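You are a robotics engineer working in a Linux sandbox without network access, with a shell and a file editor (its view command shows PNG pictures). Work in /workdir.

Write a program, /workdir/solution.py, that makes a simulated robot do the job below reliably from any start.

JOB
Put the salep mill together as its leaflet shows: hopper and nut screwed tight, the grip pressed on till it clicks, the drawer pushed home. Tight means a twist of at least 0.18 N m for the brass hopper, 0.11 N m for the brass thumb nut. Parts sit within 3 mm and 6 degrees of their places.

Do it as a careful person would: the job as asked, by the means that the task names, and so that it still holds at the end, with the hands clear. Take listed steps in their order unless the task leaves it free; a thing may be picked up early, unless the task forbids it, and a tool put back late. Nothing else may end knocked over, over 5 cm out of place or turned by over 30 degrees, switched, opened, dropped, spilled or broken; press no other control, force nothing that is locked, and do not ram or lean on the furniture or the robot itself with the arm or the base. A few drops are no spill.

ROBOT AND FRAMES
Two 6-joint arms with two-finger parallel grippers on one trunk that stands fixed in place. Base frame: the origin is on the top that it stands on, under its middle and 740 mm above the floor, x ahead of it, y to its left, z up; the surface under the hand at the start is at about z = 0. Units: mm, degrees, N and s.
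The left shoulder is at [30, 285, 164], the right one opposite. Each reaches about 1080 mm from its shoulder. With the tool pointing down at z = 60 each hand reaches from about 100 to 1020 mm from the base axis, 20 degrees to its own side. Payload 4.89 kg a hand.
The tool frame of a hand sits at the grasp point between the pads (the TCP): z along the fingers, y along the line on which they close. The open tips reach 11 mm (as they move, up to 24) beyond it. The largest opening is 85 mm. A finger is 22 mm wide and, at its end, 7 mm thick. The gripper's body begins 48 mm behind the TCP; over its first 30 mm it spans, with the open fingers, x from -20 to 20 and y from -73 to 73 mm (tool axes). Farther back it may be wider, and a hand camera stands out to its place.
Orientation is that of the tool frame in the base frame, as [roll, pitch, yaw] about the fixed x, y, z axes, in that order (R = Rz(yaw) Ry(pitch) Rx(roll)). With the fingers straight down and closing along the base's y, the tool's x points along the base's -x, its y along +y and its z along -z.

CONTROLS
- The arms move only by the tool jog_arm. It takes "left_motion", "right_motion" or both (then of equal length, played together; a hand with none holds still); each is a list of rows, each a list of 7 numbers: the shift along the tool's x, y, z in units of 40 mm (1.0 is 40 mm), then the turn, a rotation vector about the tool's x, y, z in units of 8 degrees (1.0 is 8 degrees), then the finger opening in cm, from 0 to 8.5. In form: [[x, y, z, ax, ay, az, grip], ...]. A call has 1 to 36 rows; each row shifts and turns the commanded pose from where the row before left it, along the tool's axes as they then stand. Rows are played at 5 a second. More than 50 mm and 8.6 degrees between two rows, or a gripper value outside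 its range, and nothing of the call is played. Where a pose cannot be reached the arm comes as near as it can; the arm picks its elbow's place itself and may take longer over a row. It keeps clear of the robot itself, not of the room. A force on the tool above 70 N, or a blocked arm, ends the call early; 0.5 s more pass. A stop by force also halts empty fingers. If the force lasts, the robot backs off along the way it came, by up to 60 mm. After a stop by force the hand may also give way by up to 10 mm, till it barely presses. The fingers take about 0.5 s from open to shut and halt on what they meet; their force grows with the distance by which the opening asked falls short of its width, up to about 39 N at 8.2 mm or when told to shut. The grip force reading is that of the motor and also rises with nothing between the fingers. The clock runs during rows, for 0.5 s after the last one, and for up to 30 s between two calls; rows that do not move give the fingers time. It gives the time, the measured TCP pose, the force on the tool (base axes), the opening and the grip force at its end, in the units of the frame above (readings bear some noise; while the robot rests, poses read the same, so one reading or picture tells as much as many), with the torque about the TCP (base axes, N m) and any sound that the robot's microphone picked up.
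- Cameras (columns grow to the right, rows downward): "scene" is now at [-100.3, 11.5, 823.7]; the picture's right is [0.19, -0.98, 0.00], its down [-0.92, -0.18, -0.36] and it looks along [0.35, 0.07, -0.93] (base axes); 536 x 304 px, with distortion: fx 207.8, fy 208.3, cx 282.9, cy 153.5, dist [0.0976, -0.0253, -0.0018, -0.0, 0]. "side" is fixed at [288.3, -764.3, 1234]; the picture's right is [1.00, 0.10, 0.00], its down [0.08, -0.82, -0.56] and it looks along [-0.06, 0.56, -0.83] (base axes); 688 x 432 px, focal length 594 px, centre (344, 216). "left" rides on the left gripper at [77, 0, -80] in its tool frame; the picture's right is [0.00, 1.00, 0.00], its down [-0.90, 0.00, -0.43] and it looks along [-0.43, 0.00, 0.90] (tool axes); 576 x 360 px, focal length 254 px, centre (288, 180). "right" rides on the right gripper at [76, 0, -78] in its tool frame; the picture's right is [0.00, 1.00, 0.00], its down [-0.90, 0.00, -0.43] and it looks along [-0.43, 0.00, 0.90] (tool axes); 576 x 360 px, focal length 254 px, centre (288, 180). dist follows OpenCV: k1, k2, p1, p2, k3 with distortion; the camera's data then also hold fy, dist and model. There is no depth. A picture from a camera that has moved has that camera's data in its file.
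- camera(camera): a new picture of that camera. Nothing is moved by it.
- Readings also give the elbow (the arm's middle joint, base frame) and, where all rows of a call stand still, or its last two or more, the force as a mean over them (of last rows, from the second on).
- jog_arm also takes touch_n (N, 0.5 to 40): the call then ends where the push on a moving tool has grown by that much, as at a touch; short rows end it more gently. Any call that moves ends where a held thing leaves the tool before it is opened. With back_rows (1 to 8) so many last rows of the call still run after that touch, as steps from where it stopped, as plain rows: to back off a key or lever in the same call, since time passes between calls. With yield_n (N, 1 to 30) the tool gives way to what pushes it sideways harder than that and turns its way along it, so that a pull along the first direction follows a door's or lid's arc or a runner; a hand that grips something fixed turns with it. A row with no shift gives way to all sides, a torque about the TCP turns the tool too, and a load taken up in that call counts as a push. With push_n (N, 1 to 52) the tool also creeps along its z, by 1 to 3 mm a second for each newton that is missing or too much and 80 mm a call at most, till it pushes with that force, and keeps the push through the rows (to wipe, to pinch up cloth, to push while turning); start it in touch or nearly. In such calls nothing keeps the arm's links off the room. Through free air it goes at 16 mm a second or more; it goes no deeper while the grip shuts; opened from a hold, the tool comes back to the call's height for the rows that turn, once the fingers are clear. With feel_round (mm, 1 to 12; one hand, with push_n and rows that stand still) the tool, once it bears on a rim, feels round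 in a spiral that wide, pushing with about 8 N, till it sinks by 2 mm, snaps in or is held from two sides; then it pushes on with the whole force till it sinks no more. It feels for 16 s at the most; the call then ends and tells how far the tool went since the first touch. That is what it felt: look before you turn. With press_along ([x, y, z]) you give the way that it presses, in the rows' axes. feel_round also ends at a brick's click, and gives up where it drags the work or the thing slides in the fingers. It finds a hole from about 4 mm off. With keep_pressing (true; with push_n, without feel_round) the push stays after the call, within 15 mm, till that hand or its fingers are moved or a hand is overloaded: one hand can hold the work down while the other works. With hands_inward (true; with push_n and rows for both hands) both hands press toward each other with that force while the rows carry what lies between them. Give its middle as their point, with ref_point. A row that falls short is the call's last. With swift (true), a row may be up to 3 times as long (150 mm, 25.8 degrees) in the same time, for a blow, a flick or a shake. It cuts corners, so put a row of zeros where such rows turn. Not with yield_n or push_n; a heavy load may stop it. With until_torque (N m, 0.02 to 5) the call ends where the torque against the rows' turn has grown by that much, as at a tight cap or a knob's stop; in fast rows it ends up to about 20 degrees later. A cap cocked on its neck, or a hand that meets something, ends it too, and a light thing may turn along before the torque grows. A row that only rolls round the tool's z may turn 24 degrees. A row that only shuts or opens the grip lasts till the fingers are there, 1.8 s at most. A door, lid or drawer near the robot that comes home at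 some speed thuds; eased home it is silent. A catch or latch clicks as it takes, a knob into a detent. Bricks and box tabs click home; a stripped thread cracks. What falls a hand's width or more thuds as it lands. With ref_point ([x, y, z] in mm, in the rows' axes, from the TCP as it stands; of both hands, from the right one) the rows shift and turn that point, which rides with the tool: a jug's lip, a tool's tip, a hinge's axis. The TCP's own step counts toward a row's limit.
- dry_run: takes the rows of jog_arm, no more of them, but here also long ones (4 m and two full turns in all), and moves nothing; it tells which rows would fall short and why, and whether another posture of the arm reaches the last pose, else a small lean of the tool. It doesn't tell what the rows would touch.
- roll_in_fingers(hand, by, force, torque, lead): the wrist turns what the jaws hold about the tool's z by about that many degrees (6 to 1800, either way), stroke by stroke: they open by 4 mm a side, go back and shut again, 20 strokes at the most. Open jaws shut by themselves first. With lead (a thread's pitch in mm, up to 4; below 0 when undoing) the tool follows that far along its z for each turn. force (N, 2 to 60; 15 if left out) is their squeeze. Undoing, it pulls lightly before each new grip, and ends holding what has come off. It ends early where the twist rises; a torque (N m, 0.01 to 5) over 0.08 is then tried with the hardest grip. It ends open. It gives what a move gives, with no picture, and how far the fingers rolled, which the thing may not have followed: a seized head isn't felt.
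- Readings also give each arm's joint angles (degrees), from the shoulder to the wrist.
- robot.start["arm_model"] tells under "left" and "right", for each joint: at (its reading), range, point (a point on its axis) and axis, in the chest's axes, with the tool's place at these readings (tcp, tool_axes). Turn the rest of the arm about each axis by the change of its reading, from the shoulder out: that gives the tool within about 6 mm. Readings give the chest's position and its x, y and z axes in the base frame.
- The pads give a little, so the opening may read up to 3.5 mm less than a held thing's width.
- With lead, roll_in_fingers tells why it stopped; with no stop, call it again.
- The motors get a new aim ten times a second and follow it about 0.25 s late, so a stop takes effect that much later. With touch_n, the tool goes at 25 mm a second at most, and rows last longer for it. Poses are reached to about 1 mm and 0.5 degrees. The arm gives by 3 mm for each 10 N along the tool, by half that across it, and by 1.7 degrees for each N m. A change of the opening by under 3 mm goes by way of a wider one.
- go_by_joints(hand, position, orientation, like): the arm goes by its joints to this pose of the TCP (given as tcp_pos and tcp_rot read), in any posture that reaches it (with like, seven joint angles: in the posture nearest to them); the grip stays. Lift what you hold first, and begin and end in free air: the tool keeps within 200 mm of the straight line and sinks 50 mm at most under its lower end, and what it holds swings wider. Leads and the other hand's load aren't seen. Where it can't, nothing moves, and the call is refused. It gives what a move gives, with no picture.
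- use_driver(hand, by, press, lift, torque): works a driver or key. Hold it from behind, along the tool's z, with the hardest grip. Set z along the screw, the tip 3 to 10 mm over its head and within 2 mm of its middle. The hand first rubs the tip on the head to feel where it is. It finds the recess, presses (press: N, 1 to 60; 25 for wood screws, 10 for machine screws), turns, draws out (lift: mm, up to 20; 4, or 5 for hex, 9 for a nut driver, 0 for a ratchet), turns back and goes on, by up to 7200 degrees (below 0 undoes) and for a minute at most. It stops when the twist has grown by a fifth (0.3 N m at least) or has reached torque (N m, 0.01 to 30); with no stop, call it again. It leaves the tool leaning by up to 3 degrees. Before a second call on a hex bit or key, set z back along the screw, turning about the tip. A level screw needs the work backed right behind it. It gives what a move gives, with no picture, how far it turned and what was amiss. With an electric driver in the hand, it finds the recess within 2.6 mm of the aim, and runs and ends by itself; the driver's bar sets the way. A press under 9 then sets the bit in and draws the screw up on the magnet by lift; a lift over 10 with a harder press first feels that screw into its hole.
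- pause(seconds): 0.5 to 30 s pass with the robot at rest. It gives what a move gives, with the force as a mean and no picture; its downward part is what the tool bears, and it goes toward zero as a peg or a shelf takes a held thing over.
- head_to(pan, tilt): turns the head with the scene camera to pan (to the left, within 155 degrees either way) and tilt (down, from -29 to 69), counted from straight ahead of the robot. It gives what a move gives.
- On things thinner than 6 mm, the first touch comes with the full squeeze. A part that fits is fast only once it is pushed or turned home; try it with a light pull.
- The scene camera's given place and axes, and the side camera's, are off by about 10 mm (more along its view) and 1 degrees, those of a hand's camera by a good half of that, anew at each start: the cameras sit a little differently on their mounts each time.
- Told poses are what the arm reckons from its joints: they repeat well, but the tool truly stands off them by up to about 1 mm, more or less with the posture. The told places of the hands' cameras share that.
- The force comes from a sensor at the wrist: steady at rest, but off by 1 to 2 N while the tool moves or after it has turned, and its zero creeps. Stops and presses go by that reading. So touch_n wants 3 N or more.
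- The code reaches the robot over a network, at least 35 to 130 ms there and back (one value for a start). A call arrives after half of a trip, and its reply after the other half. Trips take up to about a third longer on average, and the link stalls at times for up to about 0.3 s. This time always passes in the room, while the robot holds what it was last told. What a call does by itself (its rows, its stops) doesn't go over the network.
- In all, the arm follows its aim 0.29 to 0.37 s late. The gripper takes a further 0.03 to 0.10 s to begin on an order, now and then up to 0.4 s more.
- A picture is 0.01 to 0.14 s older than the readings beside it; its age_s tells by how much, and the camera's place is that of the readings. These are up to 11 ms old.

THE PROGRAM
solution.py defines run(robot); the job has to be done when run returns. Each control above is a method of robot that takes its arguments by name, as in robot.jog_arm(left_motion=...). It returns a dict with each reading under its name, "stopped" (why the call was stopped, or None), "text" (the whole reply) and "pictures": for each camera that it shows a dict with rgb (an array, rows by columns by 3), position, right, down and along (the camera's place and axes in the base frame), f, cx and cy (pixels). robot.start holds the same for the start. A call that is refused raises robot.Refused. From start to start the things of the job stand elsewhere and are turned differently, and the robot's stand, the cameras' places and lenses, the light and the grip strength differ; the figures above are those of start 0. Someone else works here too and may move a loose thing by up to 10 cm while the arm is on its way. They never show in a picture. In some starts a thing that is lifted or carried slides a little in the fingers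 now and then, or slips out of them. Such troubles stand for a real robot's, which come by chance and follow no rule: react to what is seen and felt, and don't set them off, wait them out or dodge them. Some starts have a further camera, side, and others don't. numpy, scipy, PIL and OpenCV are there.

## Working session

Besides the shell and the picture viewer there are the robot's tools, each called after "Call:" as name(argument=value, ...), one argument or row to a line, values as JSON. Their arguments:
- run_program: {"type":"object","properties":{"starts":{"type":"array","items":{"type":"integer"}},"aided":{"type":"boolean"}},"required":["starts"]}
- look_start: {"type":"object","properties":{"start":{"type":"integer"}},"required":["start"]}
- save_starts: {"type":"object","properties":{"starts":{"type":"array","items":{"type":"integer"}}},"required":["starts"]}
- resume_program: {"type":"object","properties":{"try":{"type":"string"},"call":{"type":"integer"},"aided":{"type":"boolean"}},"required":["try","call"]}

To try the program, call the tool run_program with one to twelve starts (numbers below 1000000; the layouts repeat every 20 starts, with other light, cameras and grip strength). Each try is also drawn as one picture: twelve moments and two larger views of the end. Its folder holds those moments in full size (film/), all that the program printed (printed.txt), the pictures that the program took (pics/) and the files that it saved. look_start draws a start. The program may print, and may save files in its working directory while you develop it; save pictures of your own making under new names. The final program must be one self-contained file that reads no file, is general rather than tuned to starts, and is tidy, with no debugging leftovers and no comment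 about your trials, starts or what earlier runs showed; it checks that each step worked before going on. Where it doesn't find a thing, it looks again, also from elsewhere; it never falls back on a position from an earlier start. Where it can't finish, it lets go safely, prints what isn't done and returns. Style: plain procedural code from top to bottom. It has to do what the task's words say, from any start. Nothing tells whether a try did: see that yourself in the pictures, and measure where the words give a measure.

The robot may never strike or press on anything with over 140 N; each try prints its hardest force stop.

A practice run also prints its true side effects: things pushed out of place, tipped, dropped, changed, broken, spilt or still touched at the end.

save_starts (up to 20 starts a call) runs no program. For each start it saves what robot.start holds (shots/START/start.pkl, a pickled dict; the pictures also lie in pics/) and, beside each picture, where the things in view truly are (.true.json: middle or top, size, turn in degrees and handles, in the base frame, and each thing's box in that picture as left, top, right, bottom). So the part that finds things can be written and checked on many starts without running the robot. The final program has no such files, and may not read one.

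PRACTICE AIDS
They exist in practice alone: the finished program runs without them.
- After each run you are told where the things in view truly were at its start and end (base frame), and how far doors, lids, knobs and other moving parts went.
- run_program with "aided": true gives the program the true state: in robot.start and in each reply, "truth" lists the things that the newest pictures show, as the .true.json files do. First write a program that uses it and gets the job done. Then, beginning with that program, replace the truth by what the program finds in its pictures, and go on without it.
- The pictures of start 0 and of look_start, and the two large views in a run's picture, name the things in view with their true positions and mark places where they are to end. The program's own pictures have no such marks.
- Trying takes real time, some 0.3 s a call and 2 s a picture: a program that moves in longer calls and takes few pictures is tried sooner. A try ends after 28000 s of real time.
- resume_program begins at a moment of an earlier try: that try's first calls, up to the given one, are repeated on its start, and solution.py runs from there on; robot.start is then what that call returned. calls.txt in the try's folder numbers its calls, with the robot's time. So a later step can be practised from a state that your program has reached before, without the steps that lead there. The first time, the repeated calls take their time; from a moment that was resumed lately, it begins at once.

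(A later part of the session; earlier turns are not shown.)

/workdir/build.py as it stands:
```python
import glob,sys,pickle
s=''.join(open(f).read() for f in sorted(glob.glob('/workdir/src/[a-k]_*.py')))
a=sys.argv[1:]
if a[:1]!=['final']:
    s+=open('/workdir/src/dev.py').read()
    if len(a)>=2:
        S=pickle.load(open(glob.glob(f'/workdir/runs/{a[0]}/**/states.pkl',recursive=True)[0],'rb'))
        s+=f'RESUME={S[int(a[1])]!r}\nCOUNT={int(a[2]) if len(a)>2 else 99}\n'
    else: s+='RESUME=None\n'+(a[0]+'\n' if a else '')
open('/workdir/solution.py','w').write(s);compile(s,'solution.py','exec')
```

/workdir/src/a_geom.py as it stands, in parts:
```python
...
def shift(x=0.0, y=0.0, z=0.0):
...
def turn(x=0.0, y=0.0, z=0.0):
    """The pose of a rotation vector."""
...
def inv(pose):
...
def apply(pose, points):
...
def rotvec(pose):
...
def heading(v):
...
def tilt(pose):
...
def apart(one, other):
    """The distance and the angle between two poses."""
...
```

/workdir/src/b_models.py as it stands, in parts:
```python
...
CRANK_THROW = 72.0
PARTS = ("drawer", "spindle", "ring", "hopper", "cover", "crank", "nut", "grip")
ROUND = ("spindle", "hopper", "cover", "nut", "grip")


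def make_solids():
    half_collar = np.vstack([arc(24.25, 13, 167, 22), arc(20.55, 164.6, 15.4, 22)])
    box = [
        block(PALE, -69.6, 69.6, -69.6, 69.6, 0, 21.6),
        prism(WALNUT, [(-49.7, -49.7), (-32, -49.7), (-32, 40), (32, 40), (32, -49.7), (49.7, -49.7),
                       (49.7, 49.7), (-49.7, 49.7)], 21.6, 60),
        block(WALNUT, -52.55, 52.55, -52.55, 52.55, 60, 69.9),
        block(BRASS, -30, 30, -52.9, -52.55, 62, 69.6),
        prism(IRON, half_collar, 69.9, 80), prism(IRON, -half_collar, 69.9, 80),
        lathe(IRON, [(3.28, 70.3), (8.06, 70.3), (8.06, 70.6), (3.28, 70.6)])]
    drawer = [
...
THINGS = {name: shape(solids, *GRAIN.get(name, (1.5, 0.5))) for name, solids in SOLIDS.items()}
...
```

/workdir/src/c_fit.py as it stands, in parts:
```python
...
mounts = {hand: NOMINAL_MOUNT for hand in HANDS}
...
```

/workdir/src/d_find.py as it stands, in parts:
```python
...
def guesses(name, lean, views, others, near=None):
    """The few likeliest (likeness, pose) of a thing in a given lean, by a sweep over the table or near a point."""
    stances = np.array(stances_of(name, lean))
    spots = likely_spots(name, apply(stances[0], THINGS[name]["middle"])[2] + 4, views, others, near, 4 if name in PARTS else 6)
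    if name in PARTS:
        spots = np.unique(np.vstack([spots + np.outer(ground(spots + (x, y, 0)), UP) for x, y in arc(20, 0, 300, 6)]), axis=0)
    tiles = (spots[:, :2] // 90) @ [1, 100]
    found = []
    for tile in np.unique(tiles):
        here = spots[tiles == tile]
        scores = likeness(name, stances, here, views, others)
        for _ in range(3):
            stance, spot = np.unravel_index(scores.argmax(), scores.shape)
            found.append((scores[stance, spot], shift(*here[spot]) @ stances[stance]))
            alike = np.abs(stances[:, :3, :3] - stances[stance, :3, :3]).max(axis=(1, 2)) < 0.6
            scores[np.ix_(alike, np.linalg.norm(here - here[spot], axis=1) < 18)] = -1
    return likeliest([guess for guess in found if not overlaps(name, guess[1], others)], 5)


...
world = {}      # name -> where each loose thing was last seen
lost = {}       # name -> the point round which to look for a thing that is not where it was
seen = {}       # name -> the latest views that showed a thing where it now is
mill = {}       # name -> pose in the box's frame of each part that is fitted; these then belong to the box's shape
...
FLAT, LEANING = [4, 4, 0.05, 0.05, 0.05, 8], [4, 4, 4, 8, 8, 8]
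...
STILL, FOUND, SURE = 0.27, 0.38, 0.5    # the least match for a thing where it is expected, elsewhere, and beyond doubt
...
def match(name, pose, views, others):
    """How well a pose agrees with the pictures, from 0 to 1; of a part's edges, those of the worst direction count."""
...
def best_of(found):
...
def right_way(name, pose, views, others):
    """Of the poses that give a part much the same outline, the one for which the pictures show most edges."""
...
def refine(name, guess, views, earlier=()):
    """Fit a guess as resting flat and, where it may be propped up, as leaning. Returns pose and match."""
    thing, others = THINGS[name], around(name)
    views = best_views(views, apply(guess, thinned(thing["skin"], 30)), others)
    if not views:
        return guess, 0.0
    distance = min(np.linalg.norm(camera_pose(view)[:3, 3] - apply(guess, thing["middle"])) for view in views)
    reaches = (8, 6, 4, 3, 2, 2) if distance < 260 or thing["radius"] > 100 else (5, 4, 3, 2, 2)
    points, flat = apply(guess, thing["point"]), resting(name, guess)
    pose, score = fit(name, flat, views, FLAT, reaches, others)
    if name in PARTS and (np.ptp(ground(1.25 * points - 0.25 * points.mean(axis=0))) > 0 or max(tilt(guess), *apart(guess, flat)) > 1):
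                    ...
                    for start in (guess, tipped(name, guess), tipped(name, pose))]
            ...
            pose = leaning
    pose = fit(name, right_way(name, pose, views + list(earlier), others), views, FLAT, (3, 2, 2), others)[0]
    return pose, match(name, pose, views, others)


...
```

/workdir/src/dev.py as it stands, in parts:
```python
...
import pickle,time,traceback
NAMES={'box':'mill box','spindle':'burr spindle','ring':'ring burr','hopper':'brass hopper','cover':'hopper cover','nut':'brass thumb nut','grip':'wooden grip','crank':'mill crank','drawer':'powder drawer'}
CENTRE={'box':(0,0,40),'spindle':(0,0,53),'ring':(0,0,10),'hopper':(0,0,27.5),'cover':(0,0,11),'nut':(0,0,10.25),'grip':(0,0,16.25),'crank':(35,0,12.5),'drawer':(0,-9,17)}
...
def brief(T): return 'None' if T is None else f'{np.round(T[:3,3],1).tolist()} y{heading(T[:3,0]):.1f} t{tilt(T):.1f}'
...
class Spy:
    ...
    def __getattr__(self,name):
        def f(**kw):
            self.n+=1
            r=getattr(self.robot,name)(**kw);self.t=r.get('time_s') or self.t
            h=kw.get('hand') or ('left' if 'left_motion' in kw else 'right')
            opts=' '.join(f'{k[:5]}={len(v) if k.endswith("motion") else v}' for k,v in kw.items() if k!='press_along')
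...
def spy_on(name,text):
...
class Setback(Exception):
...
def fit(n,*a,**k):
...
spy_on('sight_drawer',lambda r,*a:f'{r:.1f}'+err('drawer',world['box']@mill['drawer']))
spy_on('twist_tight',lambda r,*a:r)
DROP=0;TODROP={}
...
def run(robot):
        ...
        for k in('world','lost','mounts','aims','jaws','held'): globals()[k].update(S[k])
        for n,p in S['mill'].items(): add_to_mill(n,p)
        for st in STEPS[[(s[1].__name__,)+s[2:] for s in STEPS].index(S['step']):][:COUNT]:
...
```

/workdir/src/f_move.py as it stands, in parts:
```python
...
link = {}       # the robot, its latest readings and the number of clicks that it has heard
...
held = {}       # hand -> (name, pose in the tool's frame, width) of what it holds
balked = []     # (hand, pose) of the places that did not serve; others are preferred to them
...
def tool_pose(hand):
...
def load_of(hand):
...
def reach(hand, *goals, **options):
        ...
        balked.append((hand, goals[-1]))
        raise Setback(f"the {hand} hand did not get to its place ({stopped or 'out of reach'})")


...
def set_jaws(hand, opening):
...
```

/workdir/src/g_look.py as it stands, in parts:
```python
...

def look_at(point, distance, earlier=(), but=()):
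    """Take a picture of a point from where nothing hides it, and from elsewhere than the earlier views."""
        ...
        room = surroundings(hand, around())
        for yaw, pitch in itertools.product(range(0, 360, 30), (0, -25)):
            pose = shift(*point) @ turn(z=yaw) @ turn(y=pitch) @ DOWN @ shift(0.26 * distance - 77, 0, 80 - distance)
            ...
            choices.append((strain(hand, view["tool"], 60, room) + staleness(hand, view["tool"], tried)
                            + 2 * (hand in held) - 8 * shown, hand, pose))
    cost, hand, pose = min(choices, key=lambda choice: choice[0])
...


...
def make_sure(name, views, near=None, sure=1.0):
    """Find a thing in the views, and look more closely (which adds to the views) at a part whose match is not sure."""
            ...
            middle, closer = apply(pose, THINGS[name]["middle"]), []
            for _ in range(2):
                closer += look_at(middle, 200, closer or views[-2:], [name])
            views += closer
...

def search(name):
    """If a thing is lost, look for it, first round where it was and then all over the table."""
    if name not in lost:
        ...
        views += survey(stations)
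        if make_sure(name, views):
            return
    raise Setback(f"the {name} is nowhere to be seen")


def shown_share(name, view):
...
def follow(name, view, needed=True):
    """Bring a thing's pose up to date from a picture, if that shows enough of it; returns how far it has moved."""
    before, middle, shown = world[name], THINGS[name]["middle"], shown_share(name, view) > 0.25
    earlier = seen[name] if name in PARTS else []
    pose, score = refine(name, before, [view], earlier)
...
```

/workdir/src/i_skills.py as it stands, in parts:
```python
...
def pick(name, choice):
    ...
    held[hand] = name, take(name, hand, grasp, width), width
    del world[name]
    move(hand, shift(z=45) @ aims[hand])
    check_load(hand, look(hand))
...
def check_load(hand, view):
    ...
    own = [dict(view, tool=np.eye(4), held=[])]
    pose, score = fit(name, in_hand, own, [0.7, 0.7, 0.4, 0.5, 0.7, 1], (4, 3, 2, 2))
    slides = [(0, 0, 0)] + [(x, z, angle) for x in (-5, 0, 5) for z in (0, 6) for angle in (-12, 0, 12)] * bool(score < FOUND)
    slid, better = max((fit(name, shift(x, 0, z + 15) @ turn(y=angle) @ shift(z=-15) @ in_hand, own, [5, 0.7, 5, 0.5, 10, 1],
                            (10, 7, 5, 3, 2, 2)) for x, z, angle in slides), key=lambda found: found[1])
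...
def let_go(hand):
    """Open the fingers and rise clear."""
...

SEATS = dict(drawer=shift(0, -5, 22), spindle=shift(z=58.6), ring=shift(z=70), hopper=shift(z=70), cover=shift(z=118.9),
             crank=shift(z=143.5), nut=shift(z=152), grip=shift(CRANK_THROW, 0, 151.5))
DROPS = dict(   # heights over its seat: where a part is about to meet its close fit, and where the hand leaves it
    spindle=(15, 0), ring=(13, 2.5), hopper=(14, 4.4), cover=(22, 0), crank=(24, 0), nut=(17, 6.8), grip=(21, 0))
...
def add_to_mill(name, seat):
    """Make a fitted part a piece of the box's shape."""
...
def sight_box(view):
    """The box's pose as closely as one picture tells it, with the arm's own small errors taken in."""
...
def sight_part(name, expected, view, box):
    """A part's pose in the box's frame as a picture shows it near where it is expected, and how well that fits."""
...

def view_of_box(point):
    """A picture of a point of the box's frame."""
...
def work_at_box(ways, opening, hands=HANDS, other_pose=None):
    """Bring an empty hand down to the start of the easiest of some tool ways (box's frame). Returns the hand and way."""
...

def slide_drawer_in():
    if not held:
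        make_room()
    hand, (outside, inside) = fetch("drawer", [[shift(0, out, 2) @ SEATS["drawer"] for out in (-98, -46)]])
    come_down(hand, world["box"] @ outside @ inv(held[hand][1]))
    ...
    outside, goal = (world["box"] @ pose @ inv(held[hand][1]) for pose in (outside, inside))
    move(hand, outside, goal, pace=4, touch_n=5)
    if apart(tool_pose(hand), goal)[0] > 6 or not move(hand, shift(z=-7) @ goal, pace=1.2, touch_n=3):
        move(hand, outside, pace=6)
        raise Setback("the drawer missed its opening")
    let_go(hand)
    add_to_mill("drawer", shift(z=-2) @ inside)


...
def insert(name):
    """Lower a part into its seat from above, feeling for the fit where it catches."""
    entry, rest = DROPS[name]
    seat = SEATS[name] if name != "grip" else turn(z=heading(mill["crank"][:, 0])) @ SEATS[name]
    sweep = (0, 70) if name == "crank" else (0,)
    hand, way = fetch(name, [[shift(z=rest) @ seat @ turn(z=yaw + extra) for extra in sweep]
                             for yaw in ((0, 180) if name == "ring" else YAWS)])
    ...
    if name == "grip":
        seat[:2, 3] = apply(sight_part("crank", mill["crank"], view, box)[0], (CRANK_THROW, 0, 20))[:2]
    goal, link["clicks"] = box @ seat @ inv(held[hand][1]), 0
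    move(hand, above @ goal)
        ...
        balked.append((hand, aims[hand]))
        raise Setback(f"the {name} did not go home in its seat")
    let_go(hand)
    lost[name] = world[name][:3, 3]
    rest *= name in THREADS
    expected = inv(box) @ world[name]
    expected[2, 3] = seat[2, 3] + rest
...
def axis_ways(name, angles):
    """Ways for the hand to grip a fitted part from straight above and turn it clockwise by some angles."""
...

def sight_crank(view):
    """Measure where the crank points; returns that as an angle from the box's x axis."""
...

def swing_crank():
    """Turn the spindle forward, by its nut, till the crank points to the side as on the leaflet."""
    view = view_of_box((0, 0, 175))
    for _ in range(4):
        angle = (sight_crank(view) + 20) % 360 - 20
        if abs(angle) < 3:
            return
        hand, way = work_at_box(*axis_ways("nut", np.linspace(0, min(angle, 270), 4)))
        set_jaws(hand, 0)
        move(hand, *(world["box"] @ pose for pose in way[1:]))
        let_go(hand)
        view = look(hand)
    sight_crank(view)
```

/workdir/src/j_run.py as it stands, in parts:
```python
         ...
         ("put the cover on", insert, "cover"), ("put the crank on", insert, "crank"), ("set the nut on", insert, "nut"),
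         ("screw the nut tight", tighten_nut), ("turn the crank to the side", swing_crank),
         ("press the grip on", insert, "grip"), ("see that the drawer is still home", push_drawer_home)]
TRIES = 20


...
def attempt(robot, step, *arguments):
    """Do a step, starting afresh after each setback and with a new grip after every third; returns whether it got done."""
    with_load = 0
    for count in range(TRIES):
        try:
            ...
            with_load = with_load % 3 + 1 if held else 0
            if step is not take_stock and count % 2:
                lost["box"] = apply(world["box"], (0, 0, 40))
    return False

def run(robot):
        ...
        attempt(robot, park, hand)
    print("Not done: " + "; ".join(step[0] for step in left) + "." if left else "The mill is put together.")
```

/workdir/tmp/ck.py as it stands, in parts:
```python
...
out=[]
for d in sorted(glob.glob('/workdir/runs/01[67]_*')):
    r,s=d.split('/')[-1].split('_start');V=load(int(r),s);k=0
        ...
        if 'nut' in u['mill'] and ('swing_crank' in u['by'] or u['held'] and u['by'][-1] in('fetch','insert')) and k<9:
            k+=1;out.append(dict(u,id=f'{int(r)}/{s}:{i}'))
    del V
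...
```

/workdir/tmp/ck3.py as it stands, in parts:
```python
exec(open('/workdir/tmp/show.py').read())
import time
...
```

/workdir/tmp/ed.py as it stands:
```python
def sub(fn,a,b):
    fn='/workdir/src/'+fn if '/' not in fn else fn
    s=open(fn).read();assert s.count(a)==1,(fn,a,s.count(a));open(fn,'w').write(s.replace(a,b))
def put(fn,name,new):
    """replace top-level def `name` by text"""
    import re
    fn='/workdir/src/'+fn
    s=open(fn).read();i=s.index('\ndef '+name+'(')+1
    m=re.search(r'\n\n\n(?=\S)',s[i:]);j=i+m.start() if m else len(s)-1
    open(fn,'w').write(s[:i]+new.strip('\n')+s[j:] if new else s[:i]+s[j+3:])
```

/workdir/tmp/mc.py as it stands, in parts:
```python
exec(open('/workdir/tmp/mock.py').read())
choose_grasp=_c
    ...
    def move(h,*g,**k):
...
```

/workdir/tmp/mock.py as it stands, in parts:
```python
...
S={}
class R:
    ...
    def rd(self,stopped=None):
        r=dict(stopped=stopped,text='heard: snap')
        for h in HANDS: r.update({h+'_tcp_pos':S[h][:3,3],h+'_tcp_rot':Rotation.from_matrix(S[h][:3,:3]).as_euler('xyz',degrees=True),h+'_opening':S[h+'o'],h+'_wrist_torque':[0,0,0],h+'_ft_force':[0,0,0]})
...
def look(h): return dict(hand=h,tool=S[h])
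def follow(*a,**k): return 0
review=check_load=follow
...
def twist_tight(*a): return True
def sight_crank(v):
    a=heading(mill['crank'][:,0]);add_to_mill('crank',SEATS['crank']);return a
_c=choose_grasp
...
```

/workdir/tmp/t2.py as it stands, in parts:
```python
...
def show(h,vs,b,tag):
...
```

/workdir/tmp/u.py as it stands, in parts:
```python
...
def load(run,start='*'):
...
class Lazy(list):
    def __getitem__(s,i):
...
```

View /workdir/tmp/m.png

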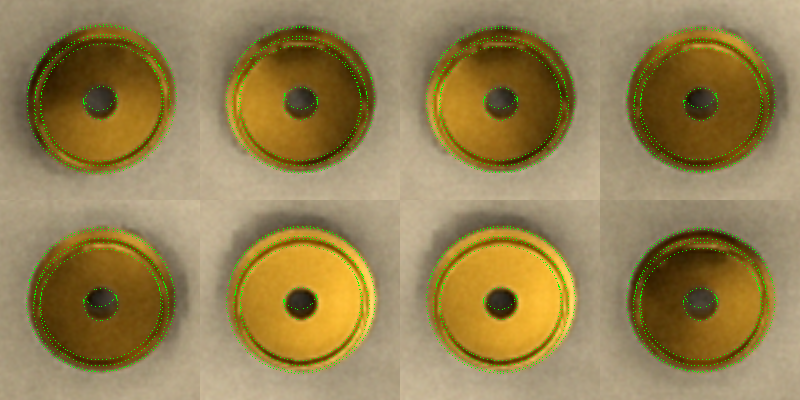

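```bash
cd /workdir && export OMP_NUM_THREADS=1 OPENBLAS_NUM_THREADS=1 && cat > tmp/e1.py <<'E'
exec(open('/workdir/tmp/ed.py').read())
sub('g_look.py','def look_at(point, distance, earlier=(), but=()):','def look_at(point, distance, earlier=(), but=(), slant=0):')
sub('g_look.py','+ 2 * (hand in held) - 8 * shown, hand, pose))','+ 2 * (hand in held) + (pitch != slant) - 8 * shown, hand, pose))')
sub('g_look.py','itertools.product(range(0, 360, 30), (0, -25))','itertools.product(range(0, 360, 30), SLANTS)')
sub('g_look.py','LENS = ','SLANTS = (0, -25)\nLENS = ')
sub('g_look.py','''            for _ in range(2):
                closer += look_at(middle, 200, closer or views[-2:], [name])''','''            for slant in SLANTS:
                closer += look_at(middle, 200, closer or views[-2:], [name], slant)''')
put('i_skills.py','sight_crank','')
sub('i_skills.py','''def view_of_box(''','''def sight_crank(view, box):
    """Measure the crank's pose in the box's frame, wherever it points."""
    nut, last = [("nut", box @ mill["nut"])], heading(mill["crank"][:, 0])
    found = [fit("crank", box @ SEATS["crank"] @ turn(z=last + angle) @ SAG, [view], [3, 3, 0.7, 1.5, 1.5, 4], others=nut)
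             for angle in range(0, 360, 5)]
    pose, score = max(found, key=lambda one: one[1] + 0.1 * (one is found[0]))
    if score < 0.45:
        balked.append((view["hand"], view["tool"]))
        raise Setback("the crank is not to be seen")
    pose = inv(box) @ pose
    add_to_mill("crank", SEATS["crank"] @ turn(z=heading(pose[:, 0])) @ SAG)
    return pose


def view_of_box(''')
sub('i_skills.py','DROPS = dict(','SAG = turn(y=1.5)   # of the crank on its spindle\nDROPS = dict(')
sub('i_skills.py','''    seat = SEATS[name] if name != "grip" else turn(z=heading(mill["crank"][:, 0])) @ SEATS[name]
    sweep''','''    sweep''')
sub('i_skills.py','[[shift(z=rest) @ seat @ turn(z=yaw + extra)','[[shift(z=rest) @ SEATS[name] @ turn(z=yaw + extra)')
sub('i_skills.py','''        seat[:2, 3] = apply(sight_part("crank", mill["crank"], view, box)[0], (CRANK_THROW, 0, 20))[:2]
''','''        seat[:2, 3] = apply(sight_crank(dict(view, held=load_of(hand)), box), (CRANK_THROW, 0, 20))[:2]
        if apart(seat, way[0])[0] > 8:
            raise Setback("the crank has turned")
''')
sub('i_skills.py','''        raise Setback(f"the {name} did not go home in its seat")
''','''        raise Setback(f"the {name} did not go home in its seat")
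    if name == "grip":
        seat = way[0]
        move(hand, box @ seat @ inv(held[hand][1]), pace=1.5)
''')
put('i_skills.py','swing_crank','''def swing_crank():
    """Turn the spindle forward, by its nut, till the crank points to the side as on the leaflet."""
    for within in (2, 2.5, 3, 4):
        view = view_of_box((0, 0, 175))
        angle = (heading(sight_crank(view, sight_box(view))[:, 0]) + 20) % 360 - 20
        if abs(angle) < within:
            return
        hand, way = work_at_box(*axis_ways("nut", np.linspace(0, min(angle, 270), 4)))
        set_jaws(hand, 0)
        move(hand, *(world["box"] @ pose for pose in way[1:]))
        let_go(hand)
    raise Setback("the crank does not come round to the side")


def press_grip_on():
    if not held:
        swing_crank()
    insert("grip")''')
sub('j_run.py','''("turn the crank to the side", swing_crank),
         ("press the grip on", insert, "grip"), ("see''','''("press the grip on", press_grip_on),
         ("see''')
E
python tmp/e1.py; (timeout 560 python tmp/det.py 0 1 2 3 4 5 6 7 8 9 > tmp/d1.txt 2>&1 &) ; timeout 560 python tmp/det.py 10 11 12 13 14 15 16 17 18 19 > tmp/d2.txt 2>&1; sleep 5; cat tmp/d1.txt tmp/d2.txt
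```

```text
0  lea 65 lef 81 rig 88 hop 63 cov 67 dra 67 cra 55 gri 70 nut 63 spi 56 rin 59 49s
1  lea 63 lef 76 rig 85 hop 57 cov 55 dra 49 cra 53 gri 57 nut 54 spi 48 rin 58 39s
2  lea 67 lef 81 rig 84 hop 63 cov 76 dra 68 cra 54 gri 53 nut 64 spi 60 rin 65 38s
3  lea 65 lef 80 rig 83 hop 53 cov 60 dra 64 cra 57 gri 47 nut 48 [23/47] spi 47 rin 51 67s
4  lea 63 lef 82 rig 85 hop 60 cov 68 dra 69 cra 62 gri 72 nut 63 spi 65 rin 54 48s
5  lea 64 lef 72 rig 79 hop 46 cov 68 dra 51 cra 49 gri 67 [45/37] nut 45 spi 48 rin 53 42s
6  lea 60 lef 77 rig 88 hop 58 cov 70 dra 62 cra 60 gri 79 nut 54 [40/15] spi 40 rin 46 62s
7  lea 57 lef 77 rig 85 hop 58 cov 46 dra 66 [45/19] cra 45 [40/44] gri 40 [41/46] nut 41 spi 48 rin 62 60s
8  lea 68 lef 85 rig 88 hop 67 cov 71 dra 61 cra 62 gri 73 nut 70 spi 58 rin 69 51s
9  lea 58 lef 72 rig 88 hop 58 cov 76 dra 45 cra 57 gri 72 nut 59 [41/18] spi 41 rin 45 61s
10  lea 60 lef 72 rig 78 hop 56 cov 68 dra 60 cra 49 gri 54 nut 47 spi 51 [40/44] rin 40 77s
11  lea 59 lef 73 rig 87 hop 49 cov 60 [40/29] dra 40 cra 50 gri 58 nut 64 [44/10] spi 44 rin 47 97s
12  lea 64 lef 76 rig 87 hop 58 cov 74 dra 58 cra 63 gri 63 nut 70 [26/54] spi 54 rin 58 63s
13  lea 64 lef 82 rig 84 hop 59 cov 74 dra 63 cra 65 [26/63] gri 63 nut 62 spi 49 rin 64 45s
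14  lea 61 lef 84 rig 80 hop 54 cov 59 dra 64 cra 53 [45/43] gri 45 nut 56 spi 53 rin 56 46s
15  lea 58 lef 74 rig 84 hop 45 cov 60 dra 49 cra 47 gri 52 nut 59 spi 50 rin 51 45s
16  lea 62 lef 71 rig 86 hop 50 cov 65 dra 54 cra 51 [19/59] gri 59 nut 64 spi 47 rin 58 46s
17  lea 64 lef 80 rig 82 hop 65 cov 66 dra 64 cra 52 gri 60 nut 62(!1mm y0 t4/0) spi 57 rin 59 39s
18  lea 73 lef 78 rig 87 hop 68 cov 69 dra 69 cra 57 gri 71 nut 59 spi 59 rin 68 41s
19  lea 67 lef 74 rig 89 hop 47 cov 70 dra 61 cra 56 gri 69 nut 59 spi 54 rin 56 42s
```

```bash
cd /workdir && for a in 17/1 17/10 17/6 16/9; do echo "== $a"; grep -m1 "choose_grasp drawer [lr]" runs/0${a%/*}_start${a#*/}/log.txt; python tmp/lg.py $a 'missed its opening' 5 0 | grep -v "cam \|SETB"| cut -c1-150; done; echo; for a in 17/2 17/4 17/5 17/7 17/9 17/1; do python tmp/lg.py $a 'STEP push_drawer' 4 0 1 | head -2 | cut -c1-130; done
```

```text
== 17/1
# choose_grasp drawer left [0.0, -26.0, 33.8] y90.0 t180.0 [ 35. 291. 120.   4.  -6.  54.] 
--
# load drawer [0.47,0.49] [0.0,0.1,0.1] [-0.2,0.1,-0.0]  ERR [-0.2,-0.1,0.8] true y66.0 t3
# follow box [0.65] d0.0 [364.8,93.6,0.0] y65.7 t0.0 ERR [0.8,0.6,0.0] true y66.0 t0 
69 left_=16 touch=5 210.3 [448.9,55.3,58.6] [-179,0,155] [-0.5,1.1,-0.8] 58.5 34.3 ['ST 13 TOUCH']
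70 left_=8 212.7 [482.8,39.8,58.9] [-179,0,155] [0.2,0.6,-0.3] 58.5 34.0 
== 17/10
# choose_grasp drawer left [-18.7, -42.8, 46.6] y-0.0 t155.0 [ 15. 177. 151.  21.  12. -28.] 
--
# load drawer [0.6,0.65] [-0.1,0.0,-0.0] [-0.1,-0.0,0.0]  ERR [-1.1,1.0,1.2] true y-90.0 t3
# follow box [0.49,0.49] d0.6 [338.7,25.3,0.0] y-89.4 t0.0 ERR [-0.3,0.3,0.0] true y-89.0 t0 
74 left_=16 touch=5 226.0 [197.2,44.0,73.4] [-179,-27,-90] [0.1,0.1,-0.7] 4.1 36.7 ['ST 5 TOUCH']
75 left_=2 227.1 [192.6,43.7,75.2] [-179,-27,-90] [-0.1,-0.3,-1.2] 4.1 37.1 
--
# load drawer [0.64,0.66] [0.0,0.1,-0.0] [0.1,-0.2,0.2]  ERR [-0.7,0.8,1.2] true y-89.0 t2
# follow box [0.49,0.34] d0.3 [340.5,25.4,0.0] y-89.0 t0.0 ERR [-0.5,0.4,0.0] true y-89.0 t0 
82 left_=16 touch=5 237.9 [199.0,43.8,74.1] [-179,-27,-89] [0.1,0.5,-0.4] 4.1 36.6 ['ST 5 TOUCH']
83 left_=2 239.1 [194.9,43.1,74.3] [179,-27,-89] [0.0,0.6,0.5] 4.1 36.8 
--
# load drawer [0.61,0.63] [-0.0,0.1,-0.0] [0.0,-0.1,0.0]  ERR [-0.5,0.4,1.2] true y-89.0 t3
# follow box [0.46,0.36] d0.1 [343.5,24.8,0.0] y-88.3 t0.0 ERR [-0.5,0.8,0.0] true y-88.0 t0 
94 left_=15 touch=5 266.6 [202.3,40.9,74.2] [-179,-27,-88] [0.1,0.4,0.3] 4.1 36.8 ['ST 5 TOUCH']
95 left_=2 267.8 [197.2,40.6,74.3] [-180,-27,-88] [0.8,0.4,-1.2] 4.1 36.8 
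== 17/6
# choose_grasp drawer left [0.0, -26.0, 33.8] y90.0 t180.0 [ -22.  119.  124.    0.   -0. -108.] 
--
# load drawer [0.5,0.5] [-0.1,0.0,0.0] [-0.0,-0.2,-0.1]  ERR [1.0,-0.2,1.1] true y-93.0 t1
# follow box [0.52] d0.0 [244.6,45.0,0.0] y-93.1 t0.0 ERR [-0.4,-1.0,0.0] true y-93.0 t0 
79 left_=16 touch=5 239.5 [127.0,51.7,58.8] [-179,1,-2] [0.6,0.5,-0.2] 58.0 38.5 ['ST 7 TOUCH']
80 left_=3 240.8 [115.0,51.6,59.3] [-179,1,-2] [-0.1,0.2,-1.1] 58.0 38.7 
== 16/9
# choose_grasp drawer left [0.0, -26.0, 33.8] y90.0 t180.0 [ 19. 172. 120.   3.  -9.  73.] 
--
# load drawer [0.48,0.48] [-0.0,0.1,0.0] [-0.2,0.0,-0.0]  ERR [-0.3,-0.3,0.7] true y9.0 t2
# follow box [0.6] d0.0 [230.2,9.0,0.0] y9.2 t0.0 ERR [0.2,-1.0,0.0] true y9.0 t0 
52 left_=16 touch=5 143.5 [250.4,-112.3,59.3] [-178,0,99] [1.1,0.4,-0.8] 58.4 38.2 ['ST 5 TOUCH']
53 left_=3 144.8 [251.1,-118.7,57.9] [-178,1,99] [0.6,0.4,-0.9] 58.4 38.3 

--
50 left_=15 touch=5 123.7 [187.1,-72.5,57.9] [-180,0,57] [-0.2,-0.2,-1.6] 58.0 37.6 
--
64 left_=15 touch=5 173.2 [256.7,23.8,56.8] [-179,-38,-160] [0.1,0.8,-0.1] 58.0 30.0 
--
111 left_=15 touch=5 317.5 [237.2,94.5,56.9] [-179,-1,-1] [0.1,0.1,-0.8] 58.0 38.4 
--
109 left_=15 touch=5 344.1 [259.3,94.0,57.9] [-179,-12,3] [-0.6,-0.5,2.0] 58.0 24.6 
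--
126 left_=15 touch=5 426.1 [243.8,-72.1,57.5] [179,-24,99] [0.8,-0.1,0.0] 58.0 38.7 
--
77 left_=15 touch=5 224.5 [437.1,60.4,58.5] [-179,0,155] [-0.5,0.8,-0.6] 58.5 34.3 ['ST 15 TOUCH']
```

```bash
cd /workdir && export OMP_NUM_THREADS=1 OPENBLAS_NUM_THREADS=1 && cat > tmp/t.py <<'E'
exec(open('/workdir/tmp/show.py').read())
for d in sorted(glob.glob('/workdir/runs/01[67]_*')):
    r,s=d.split('/')[-1].split('_start');V=load(int(r),s);log=open(d+'/log.txt').read().splitlines()
    for i in range(min(len(V)-1,70)):
        u=list.__getitem__(V,i)
        if u['by'][-1]!='slide_drawer_in': continue
        v=V[i];mounts.update(v['mounts']);n,P=v['held'][0];own=[dict(v,tool=np.eye(4),held=[])];B=inv(v['world']['box'])@v['tool']
        k=[j for j,l in enumerate(log) if l.endswith(f'view {i}')][0];bad=any('missed its' in l for l in log[k:k+8])
        o=[]
        for sp,re_ in(([0.7,0.7,0.4,0.5,0.7,1],(4,3,2,2)),([5,0.7,5,0.5,10,1],(10,7,5,3,2,2)),([2,1,2,3,4,2],(6,4,3,2,2,2))):
            Q,sc=fit(n,P,own,sp,re_);o.append(f"{sc:.2f} nose{apply(B@Q,(0,44,0))[[0,2]].round(1).tolist()} r{rotvec(B@Q).round(1).tolist()}".replace(', ',','))
        t=v['truth']['powder drawer']
        print(f'{int(r)}/{s}:{i}','MISS' if bad else 'ok  ',f"t{t['tilt']} z{t['centre'][2]-16.8:.0f}",*o)
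    del V
E
python tmp/t.py
```

```text
16/0:19 ok   t0 z23 0.63 nose[-0.4,23.4] r[-0.1,0.3,0.1] 0.64 nose[-0.7,23.2] r[0.1,0.5,0.4] 0.64 nose[-0.7,23.3] r[0.2,0.5,0.4]
16/12:28 ok   t1 z23 0.56 nose[-0.1,24.1] r[0.0,-0.3,-0.1] 0.56 nose[-0.1,24.1] r[-0.1,-0.3,-0.1] 0.56 nose[-0.0,24.2] r[-0.0,-0.4,-0.1]
16/13:21 ok   t1 z23 0.56 nose[0.2,23.1] r[-0.4,-0.6,0.4] 0.57 nose[0.2,23.2] r[-0.4,-0.7,0.4] 0.57 nose[0.3,23.0] r[-0.9,-0.8,0.3]
16/3:23 ok   t1 z23 0.59 nose[-0.4,24.3] r[0.5,-0.3,0.1] 0.59 nose[-0.4,24.5] r[0.6,-0.3,0.1] 0.59 nose[-0.3,24.5] r[0.6,-0.5,0.0]
16/6:20 ok   t0 z23 0.53 nose[-0.4,23.6] r[0.1,-0.3,0.1] 0.52 nose[-0.3,23.6] r[0.1,-0.3,0.1] 0.53 nose[-0.2,23.6] r[0.1,-0.6,0.1]
16/9:19 MISS t2 z24 0.47 nose[0.7,24.9] r[0.2,-0.0,-0.1] 0.47 nose[0.7,24.8] r[0.1,-0.0,-0.1] 0.50 nose[1.4,24.9] r[0.3,-1.6,-0.2]
16/9:21 ok   t1 z23 0.50 nose[0.3,23.7] r[0.0,-0.4,0.0] 0.50 nose[0.3,23.7] r[0.1,-0.4,0.0] 0.52 nose[0.6,23.8] r[0.1,-1.0,-0.0]
17/1:26 MISS t3 z24 0.47 nose[0.9,25.0] r[0.3,-0.4,-0.0] 0.49 nose[1.0,24.9] r[0.4,-0.5,-0.1] 0.50 nose[1.5,24.9] r[0.4,-1.7,-0.1]
17/1:28 ok   t2 z24 0.48 nose[0.4,24.1] r[0.2,-0.2,-0.2] 0.48 nose[0.6,24.0] r[0.0,-0.4,-0.2] 0.52 nose[1.5,24.4] r[0.5,-2.4,-0.3]
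17/10:27 MISS t3 z23 0.61 nose[0.0,24.5] r[0.3,-0.2,-0.0] 0.63 nose[-0.0,24.6] r[0.3,-0.2,0.0] 0.63 nose[0.0,24.5] r[0.1,-0.2,0.0]
17/10:29 MISS t2 z23 0.63 nose[-0.5,24.2] r[-0.0,0.3,0.1] 0.65 nose[-0.5,24.3] r[0.0,0.4,0.1] 0.65 nose[-0.5,24.3] r[0.0,0.4,0.1]
17/10:32 MISS t3 z23 0.61 nose[0.2,24.4] r[0.2,0.2,-0.1] 0.62 nose[0.2,24.4] r[0.2,0.2,-0.1] 0.61 nose[0.2,24.4] r[0.3,0.2,-0.1]
17/10:38 ok   t0 z22 0.55 nose[0.1,23.8] r[0.2,-0.4,0.0] 0.59 nose[0.1,23.3] r[-0.4,-0.4,0.0] 0.60 nose[0.3,23.4] r[-0.4,-0.9,-0.0]
17/2:18 ok   t1 z23 0.65 nose[-0.1,23.5] r[0.2,-0.2,-0.1] 0.64 nose[-0.1,23.6] r[0.2,-0.2,-0.1] 0.65 nose[-0.1,23.5] r[0.3,-0.0,-0.1]
17/4:24 ok   t2 z24 0.55 nose[-0.3,24.7] r[0.1,0.1,-0.2] 0.57 nose[-0.5,23.8] r[-0.6,0.3,-0.2] 0.60 nose[-1.5,23.8] r[-0.6,2.2,-0.1]
17/5:37 ok   t1 z23 0.56 nose[0.3,23.9] r[0.0,-0.1,0.1] 0.56 nose[0.3,23.9] r[0.0,-0.1,0.1] 0.56 nose[0.5,23.9] r[0.1,-0.4,0.1]
17/6:29 MISS t1 z23 0.50 nose[0.1,24.0] r[-0.1,-0.1,0.2] 0.50 nose[0.1,23.9] r[-0.3,-0.1,0.2] 0.49 nose[0.1,23.8] r[-0.3,-0.1,0.2]
17/6:32 ok   t1 z23 0.50 nose[0.8,24.6] r[0.1,-0.0,0.0] 0.48 nose[0.7,24.8] r[0.6,0.0,0.1] 0.51 nose[0.8,24.6] r[0.1,-0.1,0.0]
17/7:37 ok   t1 z23 0.57 nose[0.4,24.4] r[-0.1,-0.6,0.0] 0.57 nose[0.4,24.5] r[-0.2,-0.6,0.1] 0.58 nose[0.6,24.7] r[-0.0,-1.0,0.0]
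17/9:46 ok   t1 z22 0.43 nose[1.3,24.0] r[-0.3,-0.1,0.1] 0.44 nose[1.2,23.5] r[-0.9,-0.1,0.1] 0.44 nose[1.2,23.5] r[-0.9,-0.1,0.1]
```

```bash
cd /workdir && export OMP_NUM_THREADS=1 OPENBLAS_NUM_THREADS=1 && cat > tmp/t.py <<'E'
exec(open('/workdir/tmp/show.py').read())
import collections
D=collections.defaultdict(list)
for d in sorted(glob.glob('/workdir/runs/01[67]_*')):
    r,s=d.split('/')[-1].split('_start');V=load(int(r),s)
    for i in range(min(len(V)-1,160)):
        u=list.__getitem__(V,i)
        if u['by'][-1] not in('slide_drawer_in','insert') or not u['held']: continue
        v=V[i];mounts.update(v['mounts']);n,P=v['held'][0];own=[dict(v,tool=np.eye(4),held=[])];t=v['truth'][NAMES[n]]
        if t['tilt']>8: continue
        o=[t['tilt']]
        for sp in([0.7,0.7,0.4,0.5,0.7,1],[0.7,0.7,0.4,2.5,0.7,1]):
            Q=P
            for _ in range(2): Q,sc=fit(n,Q,own,sp,(4,3,2,2))
            o+=[abs(tilt(v['tool']@Q)-t['tilt']),sc]
        D[n].append(o)
    del V
for n,L in D.items(): print(n,len(L),np.mean(L,0).round(2),np.max(L,0).round(1))
E
python tmp/t.py
```

```text
drawer 20 [1.35 1.08 0.55 0.86 0.56] [3.  2.7 0.6 2.8 0.6]
spindle 14 [0.29 0.37 0.56 0.37 0.56] [2.  1.5 0.7 1.5 0.7]
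ring 12 [0.67 0.64 0.61 0.92 0.61] [2.  1.8 0.7 1.9 0.7]
hopper 11 [0.18 0.31 0.63 0.31 0.63] [1.  0.6 0.7 0.6 0.7]
cover 10 [0.1  0.27 0.75 0.3  0.75] [1.  0.7 0.8 0.6 0.8]
crank 9 [0.33 0.41 0.68 0.41 0.68] [1.  0.8 0.8 0.8 0.8]
nut 9 [0.67 0.63 0.72 0.43 0.72] [1.  0.9 0.8 0.7 0.8]
grip 14 [0.5  0.43 0.69 0.33 0.7 ] [1.  0.8 0.8 0.7 0.8]
```

```bash
cd /workdir && cat > tmp/spots.py <<'E'
import re,glob,sys,numpy as np,collections
G=collections.defaultdict(list);B=collections.defaultdict(list)
for f in sorted(sum([glob.glob(f'/workdir/runs/{int(r):03d}_start*/log.txt') for r in sys.argv[1:]],[])):
    prev=None;cams=0
    for l in open(f):
        if 'view ' in l: cams+=1;v=l.split()[-1]
        m=re.match(r'# spot (\w+) (\[.*?\]) y\S+ t(\S+) (\S+) ERR (\[.*?\]) true \S+ t(\d+)',l)
        if m:
            if prev and prev[0]==m[1] and cams==2 and prev[1]>=.19 and m[1]!='box':
                e=np.linalg.norm(eval(m[5]));(G if e<5 and abs(float(m[3])-int(m[6]))<20 else B)[m[1]].append((float(m[4]),f.split('/')[-2][1:].replace('_start','/')+':'+v+f'e{e:.0f}'))
            prev=(m[1],float(m[4]));cams=0
for n in set(G)|set(B): print(n,'good',[x[0] for x in sorted(G[n])[:7]],len(G[n]),'bad',sorted(B[n])[::-1][:4])
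E
python tmp/spots.py 16 17; cat tmp/tw.py | head -20; python tmp/tw.py 17 | cut -c1-200
```

```text
ring good [0.38, 0.49, 0.54, 0.55, 0.64] 5 bad [(0.57, '16/9:47e279'), (0.55, '16/9:42e176'), (0.43, '16/6:39e12'), (0.39, '16/6:50e17')]
drawer good [0.34, 0.4, 0.42, 0.48, 0.49, 0.5, 0.54] 8 bad [(0.29, '17/9:25e172')]
grip good [0.59, 0.77] 2 bad [(0.54, '17/5:499e10'), (0.49, '17/5:507e6'), (0.4, '17/5:427e726'), (0.38, '17/5:440e652')]
cover good [0.68] 1 bad [(0.6, '17/4:79e2'), (0.56, '17/4:84e2')]
nut good [0.56, 0.62] 2 bad []
spindle good [0.39, 0.4, 0.43, 0.45, 0.53] 5 bad [(0.2, '17/9:53e329')]
crank good [0.39, 0.45, 0.46, 0.46, 0.52, 0.53, 0.53] 11 bad [(0.48, '17/7:99e15'), (0.4, '17/1:68e30')]
hopper good [0.63, 0.76] 2 bad []
import sys,re,glob
for f in sorted(sum([glob.glob(f'/workdir/runs/{int(r):03d}_start*/log.txt') for r in sys.argv[1:]],[])):
    L=open(f).read().splitlines();cur=None
    for i,l in enumerate(L):
        if ' roll ' in l:
            a=re.findall(r'\[[^\]]*\]',l);cur=[f.split('/')[-2][3:],'nut' if 'lead=1' in l else 'hop',re.search(r'rolled: (\d+)',l)[1] if 'rolled' in l else '', 'z',str(eval(a[0])[2]),'|']
        elif cur and 'jog_' in l:
            a=re.findall(r'\[[^\]]*\]',l);cur.append(f'{eval(a[3])[2]*100:.0f}'+(f'/{eval(a[2])[2]:.0f}' if cur[1]=='hop' else ''))
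        elif cur and 'twist_tight' in l:
            n=[x for x in L[i:] if x.startswith('# follow box')];print(*cur,l.split()[2],re.search(r' d[\d.]+',n[0])[0] if n else '');cur=None
_start1 hop 706 z 122.1 | 1/0 -6/0 3/14 15/16 16/14 20/17 26/16 29/17 31/15 29/16 42/16 -3/0 0/0 True  d3.1
_start1 nut 774 z 177.9 | 0 0 0 8 16 16 14 14 17 15 15 19 16 19 8 1 True  d0.3
_start10 hop 703 z 123.2 | 2/-1 -6/-0 -3/15 26/15 13/14 7/15 6/14 -5/15 -12/15 -13/15 -1/10 39/16 40/16 44/14 -4/-2 2/0 True  d2.5
_start10 nut 756 z 179.8 | 1 1 1 7 11 6 14 14 16 29 20 17 8 2 True  d0.4
_start4 hop 704 z 121.2 | 0/0 -2/0 -4/16 10/15 5/14 -2/15 -6/16 -12/15 -9/15 11/14 12/14 42/20 22/14 29/14 24/13 14/13 58/14 70/20 62/3 0/1 True  d1.3
_start5 hop 717 z 123.0 | -3/-0 4/4 1/17 32/16 37/16 34/15 18/0 -1/-1 True  d4.7
_start5 nut 775 z 180.9 | 0 -1 -2 15 16 14 14 15 16 9 15 29 29 29 -3 True  d0.8
_start6 hop 704 z 121.1 | -1/-1 -13/-0 -12/15 32/16 24/12 23/15 17/15 -1/17 -3/13 -7/16 -13/16 15/17 58/16 68/15 2/-1 -3/-1 True  d6.0
_start6 nut 747 z 180.9 | 1 0 0 8 14 15 15 15 14 13 15 10 9 16 13 14 14 11 12 13 26 32 31 -6 True  d0.7
_start7 hop 705 z 121.6 | 1/0 3/2 -11/14 -7/13 14/14 31/16 36/13 21/18 21/17 15/16 16/17 16/16 43/16 43/16 41/15 45/5 3/3 True  d3.2
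_start7 nut 653 z 180.3 | -3 -3 -2 11 16 12 15 15 5 -2 True  d0.9
_start9 hop 716 z 122.3 | -2/-1 -6/0 8/16 17/16 19/16 22/16 27/15 31/18 29/18 31/4 -1/0 True  d3.8
_start9 nut 686 z 180.4 | -1 0 -1 10 15 13 18 13 19 19 6 2 True  d1.1
```

```bash
cd /workdir && export OMP_NUM_THREADS=1 OPENBLAS_NUM_THREADS=1 && cat > tmp/e1.py <<'E'
exec(open('/workdir/tmp/ed.py').read())
sub('d_find.py','''    pose = fit(name, right_way(name, pose, views + list(earlier), others), views, FLAT, (3, 2, 2), others)[0]
''','''    if name in PARTS:
        pose = right_way(name, pose, views + list(earlier), others)
    pose = fit(name, pose, views, FLAT, (3, 2, 2), others)[0]
''')
sub('g_look.py','earlier = seen[name] if name in PARTS else []','earlier = seen.get(name, [])')
sub('i_skills.py','''    del world[name]
    move(hand''','''    del world[name], seen[name]
    move(hand''')
sub('i_skills.py','[0.7, 0.7, 0.4, 0.5, 0.7, 1]','[0.7, 0.7, 0.4, 1.5, 0.7, 1]')
sub('i_skills.py','[5, 0.7, 5, 0.5, 10, 1]','[5, 0.7, 5, 1.5, 10, 1]')
sub('i_skills.py','''    move(hand, outside, goal, pace=4, touch_n=5)
    if apart(tool_pose(hand), goal)[0] > 6 or not move(hand, shift(z=-7) @ goal, pace=1.2, touch_n=3):
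        move(hand, outside, pace=6)
        raise Setback("the drawer missed its opening")
    let_go(hand)
    add_to_mill("drawer", shift(z=-2) @ inside)
''','''    for lift in (shift(), shift(z=1.6), shift(z=-1.4)):
        move(hand, lift @ outside, lift @ goal, pace=4, touch_n=5)
        if apart(tool_pose(hand), goal)[0] < 6 and move(hand, shift(z=-7) @ goal, pace=1.2, touch_n=3):
            let_go(hand)
            add_to_mill("drawer", shift(z=-1.8) @ inside)
            return
        move(hand, lift @ outside, pace=6)
    raise Setback("the drawer missed its opening")
''')
sub('i_skills.py','shift(0, out, 2) @ SEATS','shift(0, out, 1.8) @ SEATS')
sub('g_look.py','''        if make_sure(name, views):
            return
    raise Setback(f"the {name} is nowhere to be seen")
''','''        if make_sure(name, views):
            return
    if not (name in PARTS and caught_on_mill(name)):
        raise Setback(f"the {name} is nowhere to be seen")
''')
sub('g_look.py','''    """If a thing is lost, look for it, first round where it was and then all over the table."""''','''    """If a thing is lost, look for it: round where it was, all over the table, and on the mill."""''')
sub('g_look.py','''def search(name):''','''def caught_on_mill(name):
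    """Look whether a part has come to rest on or a little above its seat."""
    seat, views = world["box"] @ SEATS[name], []
    for slant in SLANTS:
        views += look_at(apply(seat, THINGS[name]["middle"]), 200, views, ["box"], slant)
    pose, score = best_of([refine(name, seat @ shift(z=height) @ turn(z=yaw), views)
                           for height in (0, 6, 12) for yaw in range(0, 360, 10 if name == "crank" else 360)])
    if score > FOUND and apart(pose, seat)[0] < 20:
        world[name], seen[name] = pose, views
        del lost[name]
    return name not in lost


def search(name):''')
s=open('/workdir/src/i_skills.py').read()
i=s.index('SEATS = dict(');j=s.index('DROPS = dict(');seats=s[i:j]
open('/workdir/src/i_skills.py','w').write(s[:i]+s[j:])
sub('b_models.py','''"cover", "nut", "grip")


def make_solids''','''"cover", "nut", "grip")
'''+seats+'''

def make_solids''')
sub('f_move.py','''raise Setback(f"the {hand} hand did not get to its place ({stopped or 'out of reach'})")''','''raise Setback(f"the {hand} hand " + ("met something on its way" if stopped else "can't reach its place"))''')
sub('j_run.py','TRIES = 20\n','TRIES, PATIENCE = 20, 1000      # the most tries and seconds for one step\n')
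sub('j_run.py','''    with_load = 0
''','''    with_load, deadline = 0, link["readings"]["time_s"] + PATIENCE
''')
sub('j_run.py','''            if step is not take_stock and count % 2:
                lost["box"] = apply(world["box"], (0, 0, 40))
''','''            if link["readings"]["time_s"] > deadline:
                break
            if count % 2 and "box" in world and step is not take_stock:
                lost["box"] = apply(world["box"], (0, 0, 40))
''')
sub('dev.py','''            self.n+=1
''','''            self.n+=1
            if self.n>CAP: raise RuntimeError('CAP')
''')
sub('dev.py','DROP=0;','CAP=620;DROP=0;')
sub('dev.py',"""spy_on('twist_tight'""","""spy_on('sight_crank',lambda r,*a:brief(r))
spy_on('caught_on_mill',lambda r,*a:r)
spy_on('twist_tight'""")
sub('dev.py',"        for n,p in S['mill']","        seen.update({n:[] for n in world})\n        for n,p in S['mill']")
sub('/workdir/tmp/mock.py',"""def sight_crank(v):
    a=heading(mill['crank'][:,0]);""","""def sight_crank(v,b):
    a=mill['crank'];""")
sub('/workdir/tmp/mock.py',"text='heard: snap')","text='heard: snap',time_s=0)")
sub('/workdir/tmp/mock.py',"def follow(*a,**k): return 0","def follow(*a,**k): seen.update({n:[] for n in PARTS});return 0")
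E
python tmp/e1.py; python build.py; (timeout 560 python tmp/mock.py 0 1 2 3 4 5 6 7 8 9 > tmp/d1.txt 2>&1 &) ; timeout 560 python tmp/mock.py 10 11 12 13 14 15 16 17 18 19 > tmp/d2.txt 2>&1; sleep 15; cat tmp/d1.txt tmp/d2.txt | sed -E 's/ \([0-9]+s\)//g; s/The mill is put together./OK/' | cut -c1-190
```

```text
0: dra l12 spi l0 rin l25 hop l0 cov r12 cra r0 nut r0 gri r0 OK    sim 335s cpu 56s armgap 39  [0. 0.]
1: box l0 dra l0 spi l0 rin l25 hop l0 cov l0 cra r0 nut r0 gri r0 OK    sim 338s cpu 18s armgap 30  [49. 24.]
2: dra l0 spi l0 rin l25 hop l0 cov r0 cra r0 nut r0 gri l0 OK    sim 347s cpu 14s armgap 38  [0. 0.]
3: dra l12 spi l25 rin l25 hop l0 cov r0 cra r0 nut r0 gri r0 OK    sim 311s cpu 19s armgap 30  [0. 0.]
4: hop l0 dra l38 spi l0 rin l25 hop l0 cov r0 cra r0 nut r25 gri r0 OK    sim 355s cpu 24s armgap 40  [0. 0.]
5: hop l0 dra l0 spi l0 rin l25 hop l0 cov l0 cra r12 nut r0 gri r0 OK    sim 343s cpu 24s armgap 37  [0. 0.]
6: dra l0 spi l0 rin r70 hop l0 cov r0 cra r0 nut r0 gri r0 OK    sim 342s cpu 14s armgap -10  [0. 0.]
7: cov l0 dra l0 spi l0 rin l25 hop l0 cov l0 cra r0 nut l0 gri r0 OK    sim 353s cpu 21s armgap 29  [0. 0.]
8: dra l12 spi l0 rin l25 hop l0 cov r0 cra r0 nut l0 gri r0 OK    sim 325s cpu 19s armgap 37  [0. 0.]
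9: dra l0 spi l0 rin l25 hop l0 cov r0 cra r0 nut l0 gri r0 OK    sim 326s cpu 14s armgap 37  [0. 0.]
10: cra r0 dra l25 spi l0 rin l25 hop l0 cov r0 cra r0 nut r0 gri r0 OK    sim 348s cpu 58s armgap 38  [0. 0.]
11: dra l25 spi l0 rin l25 hop l12 cov r0 cra r0 nut r12 gri r0 OK    sim 330s cpu 22s armgap 38  [0. 0.]
12: dra l0 spi None spi l90 spi l70 rin l25 hop l0 cov r0 cra r12 nut r0 gri r0 OK    sim 359s cpu 24s armgap 37  [0. 0.]
13: dra l0 spi l0 rin l25 hop l0 cov r0 cra r0 nut r12 gri r50 OK    sim 345s cpu 18s armgap 37  [0. 0.]
14: dra l12 spi l0 rin l25 hop l0 cov r0 cra l0 nut r0 gri r0 OK    sim 337s cpu 15s armgap 40  [0. 0.]
15: box l0 dra l0 spi l0 rin l25 hop l0 cov r0 cra r0 nut r0 gri l0 OK    sim 367s cpu 22s armgap 37  [16.  0.]
16: dra l12 spi l0 rin l25 hop l0 cov r0 cra l0 nut r0 gri r38 OK    sim 343s cpu 17s armgap 37  [0. 0.]
17: hop l0 dra l0 spi l0 rin l25 hop l0 cov r0 cra r0 nut r0 gri r0 OK    sim 360s cpu 25s armgap 40  [0. 0.]
18: box l0 dra l12 spi l0 rin l25 hop l0 cov l0 cra l0 nut r0 gri r0 OK    sim 330s cpu 18s armgap 28  [18. 16.]
19: dra l0 spi l0 rin l25 hop l0 cov r0 cra r0 nut r0 gri r0 OK    sim 330s cpu 16s armgap 42  [0. 0.]
```

```bash
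cd /workdir && python build.py
```

```text
(no output)
```

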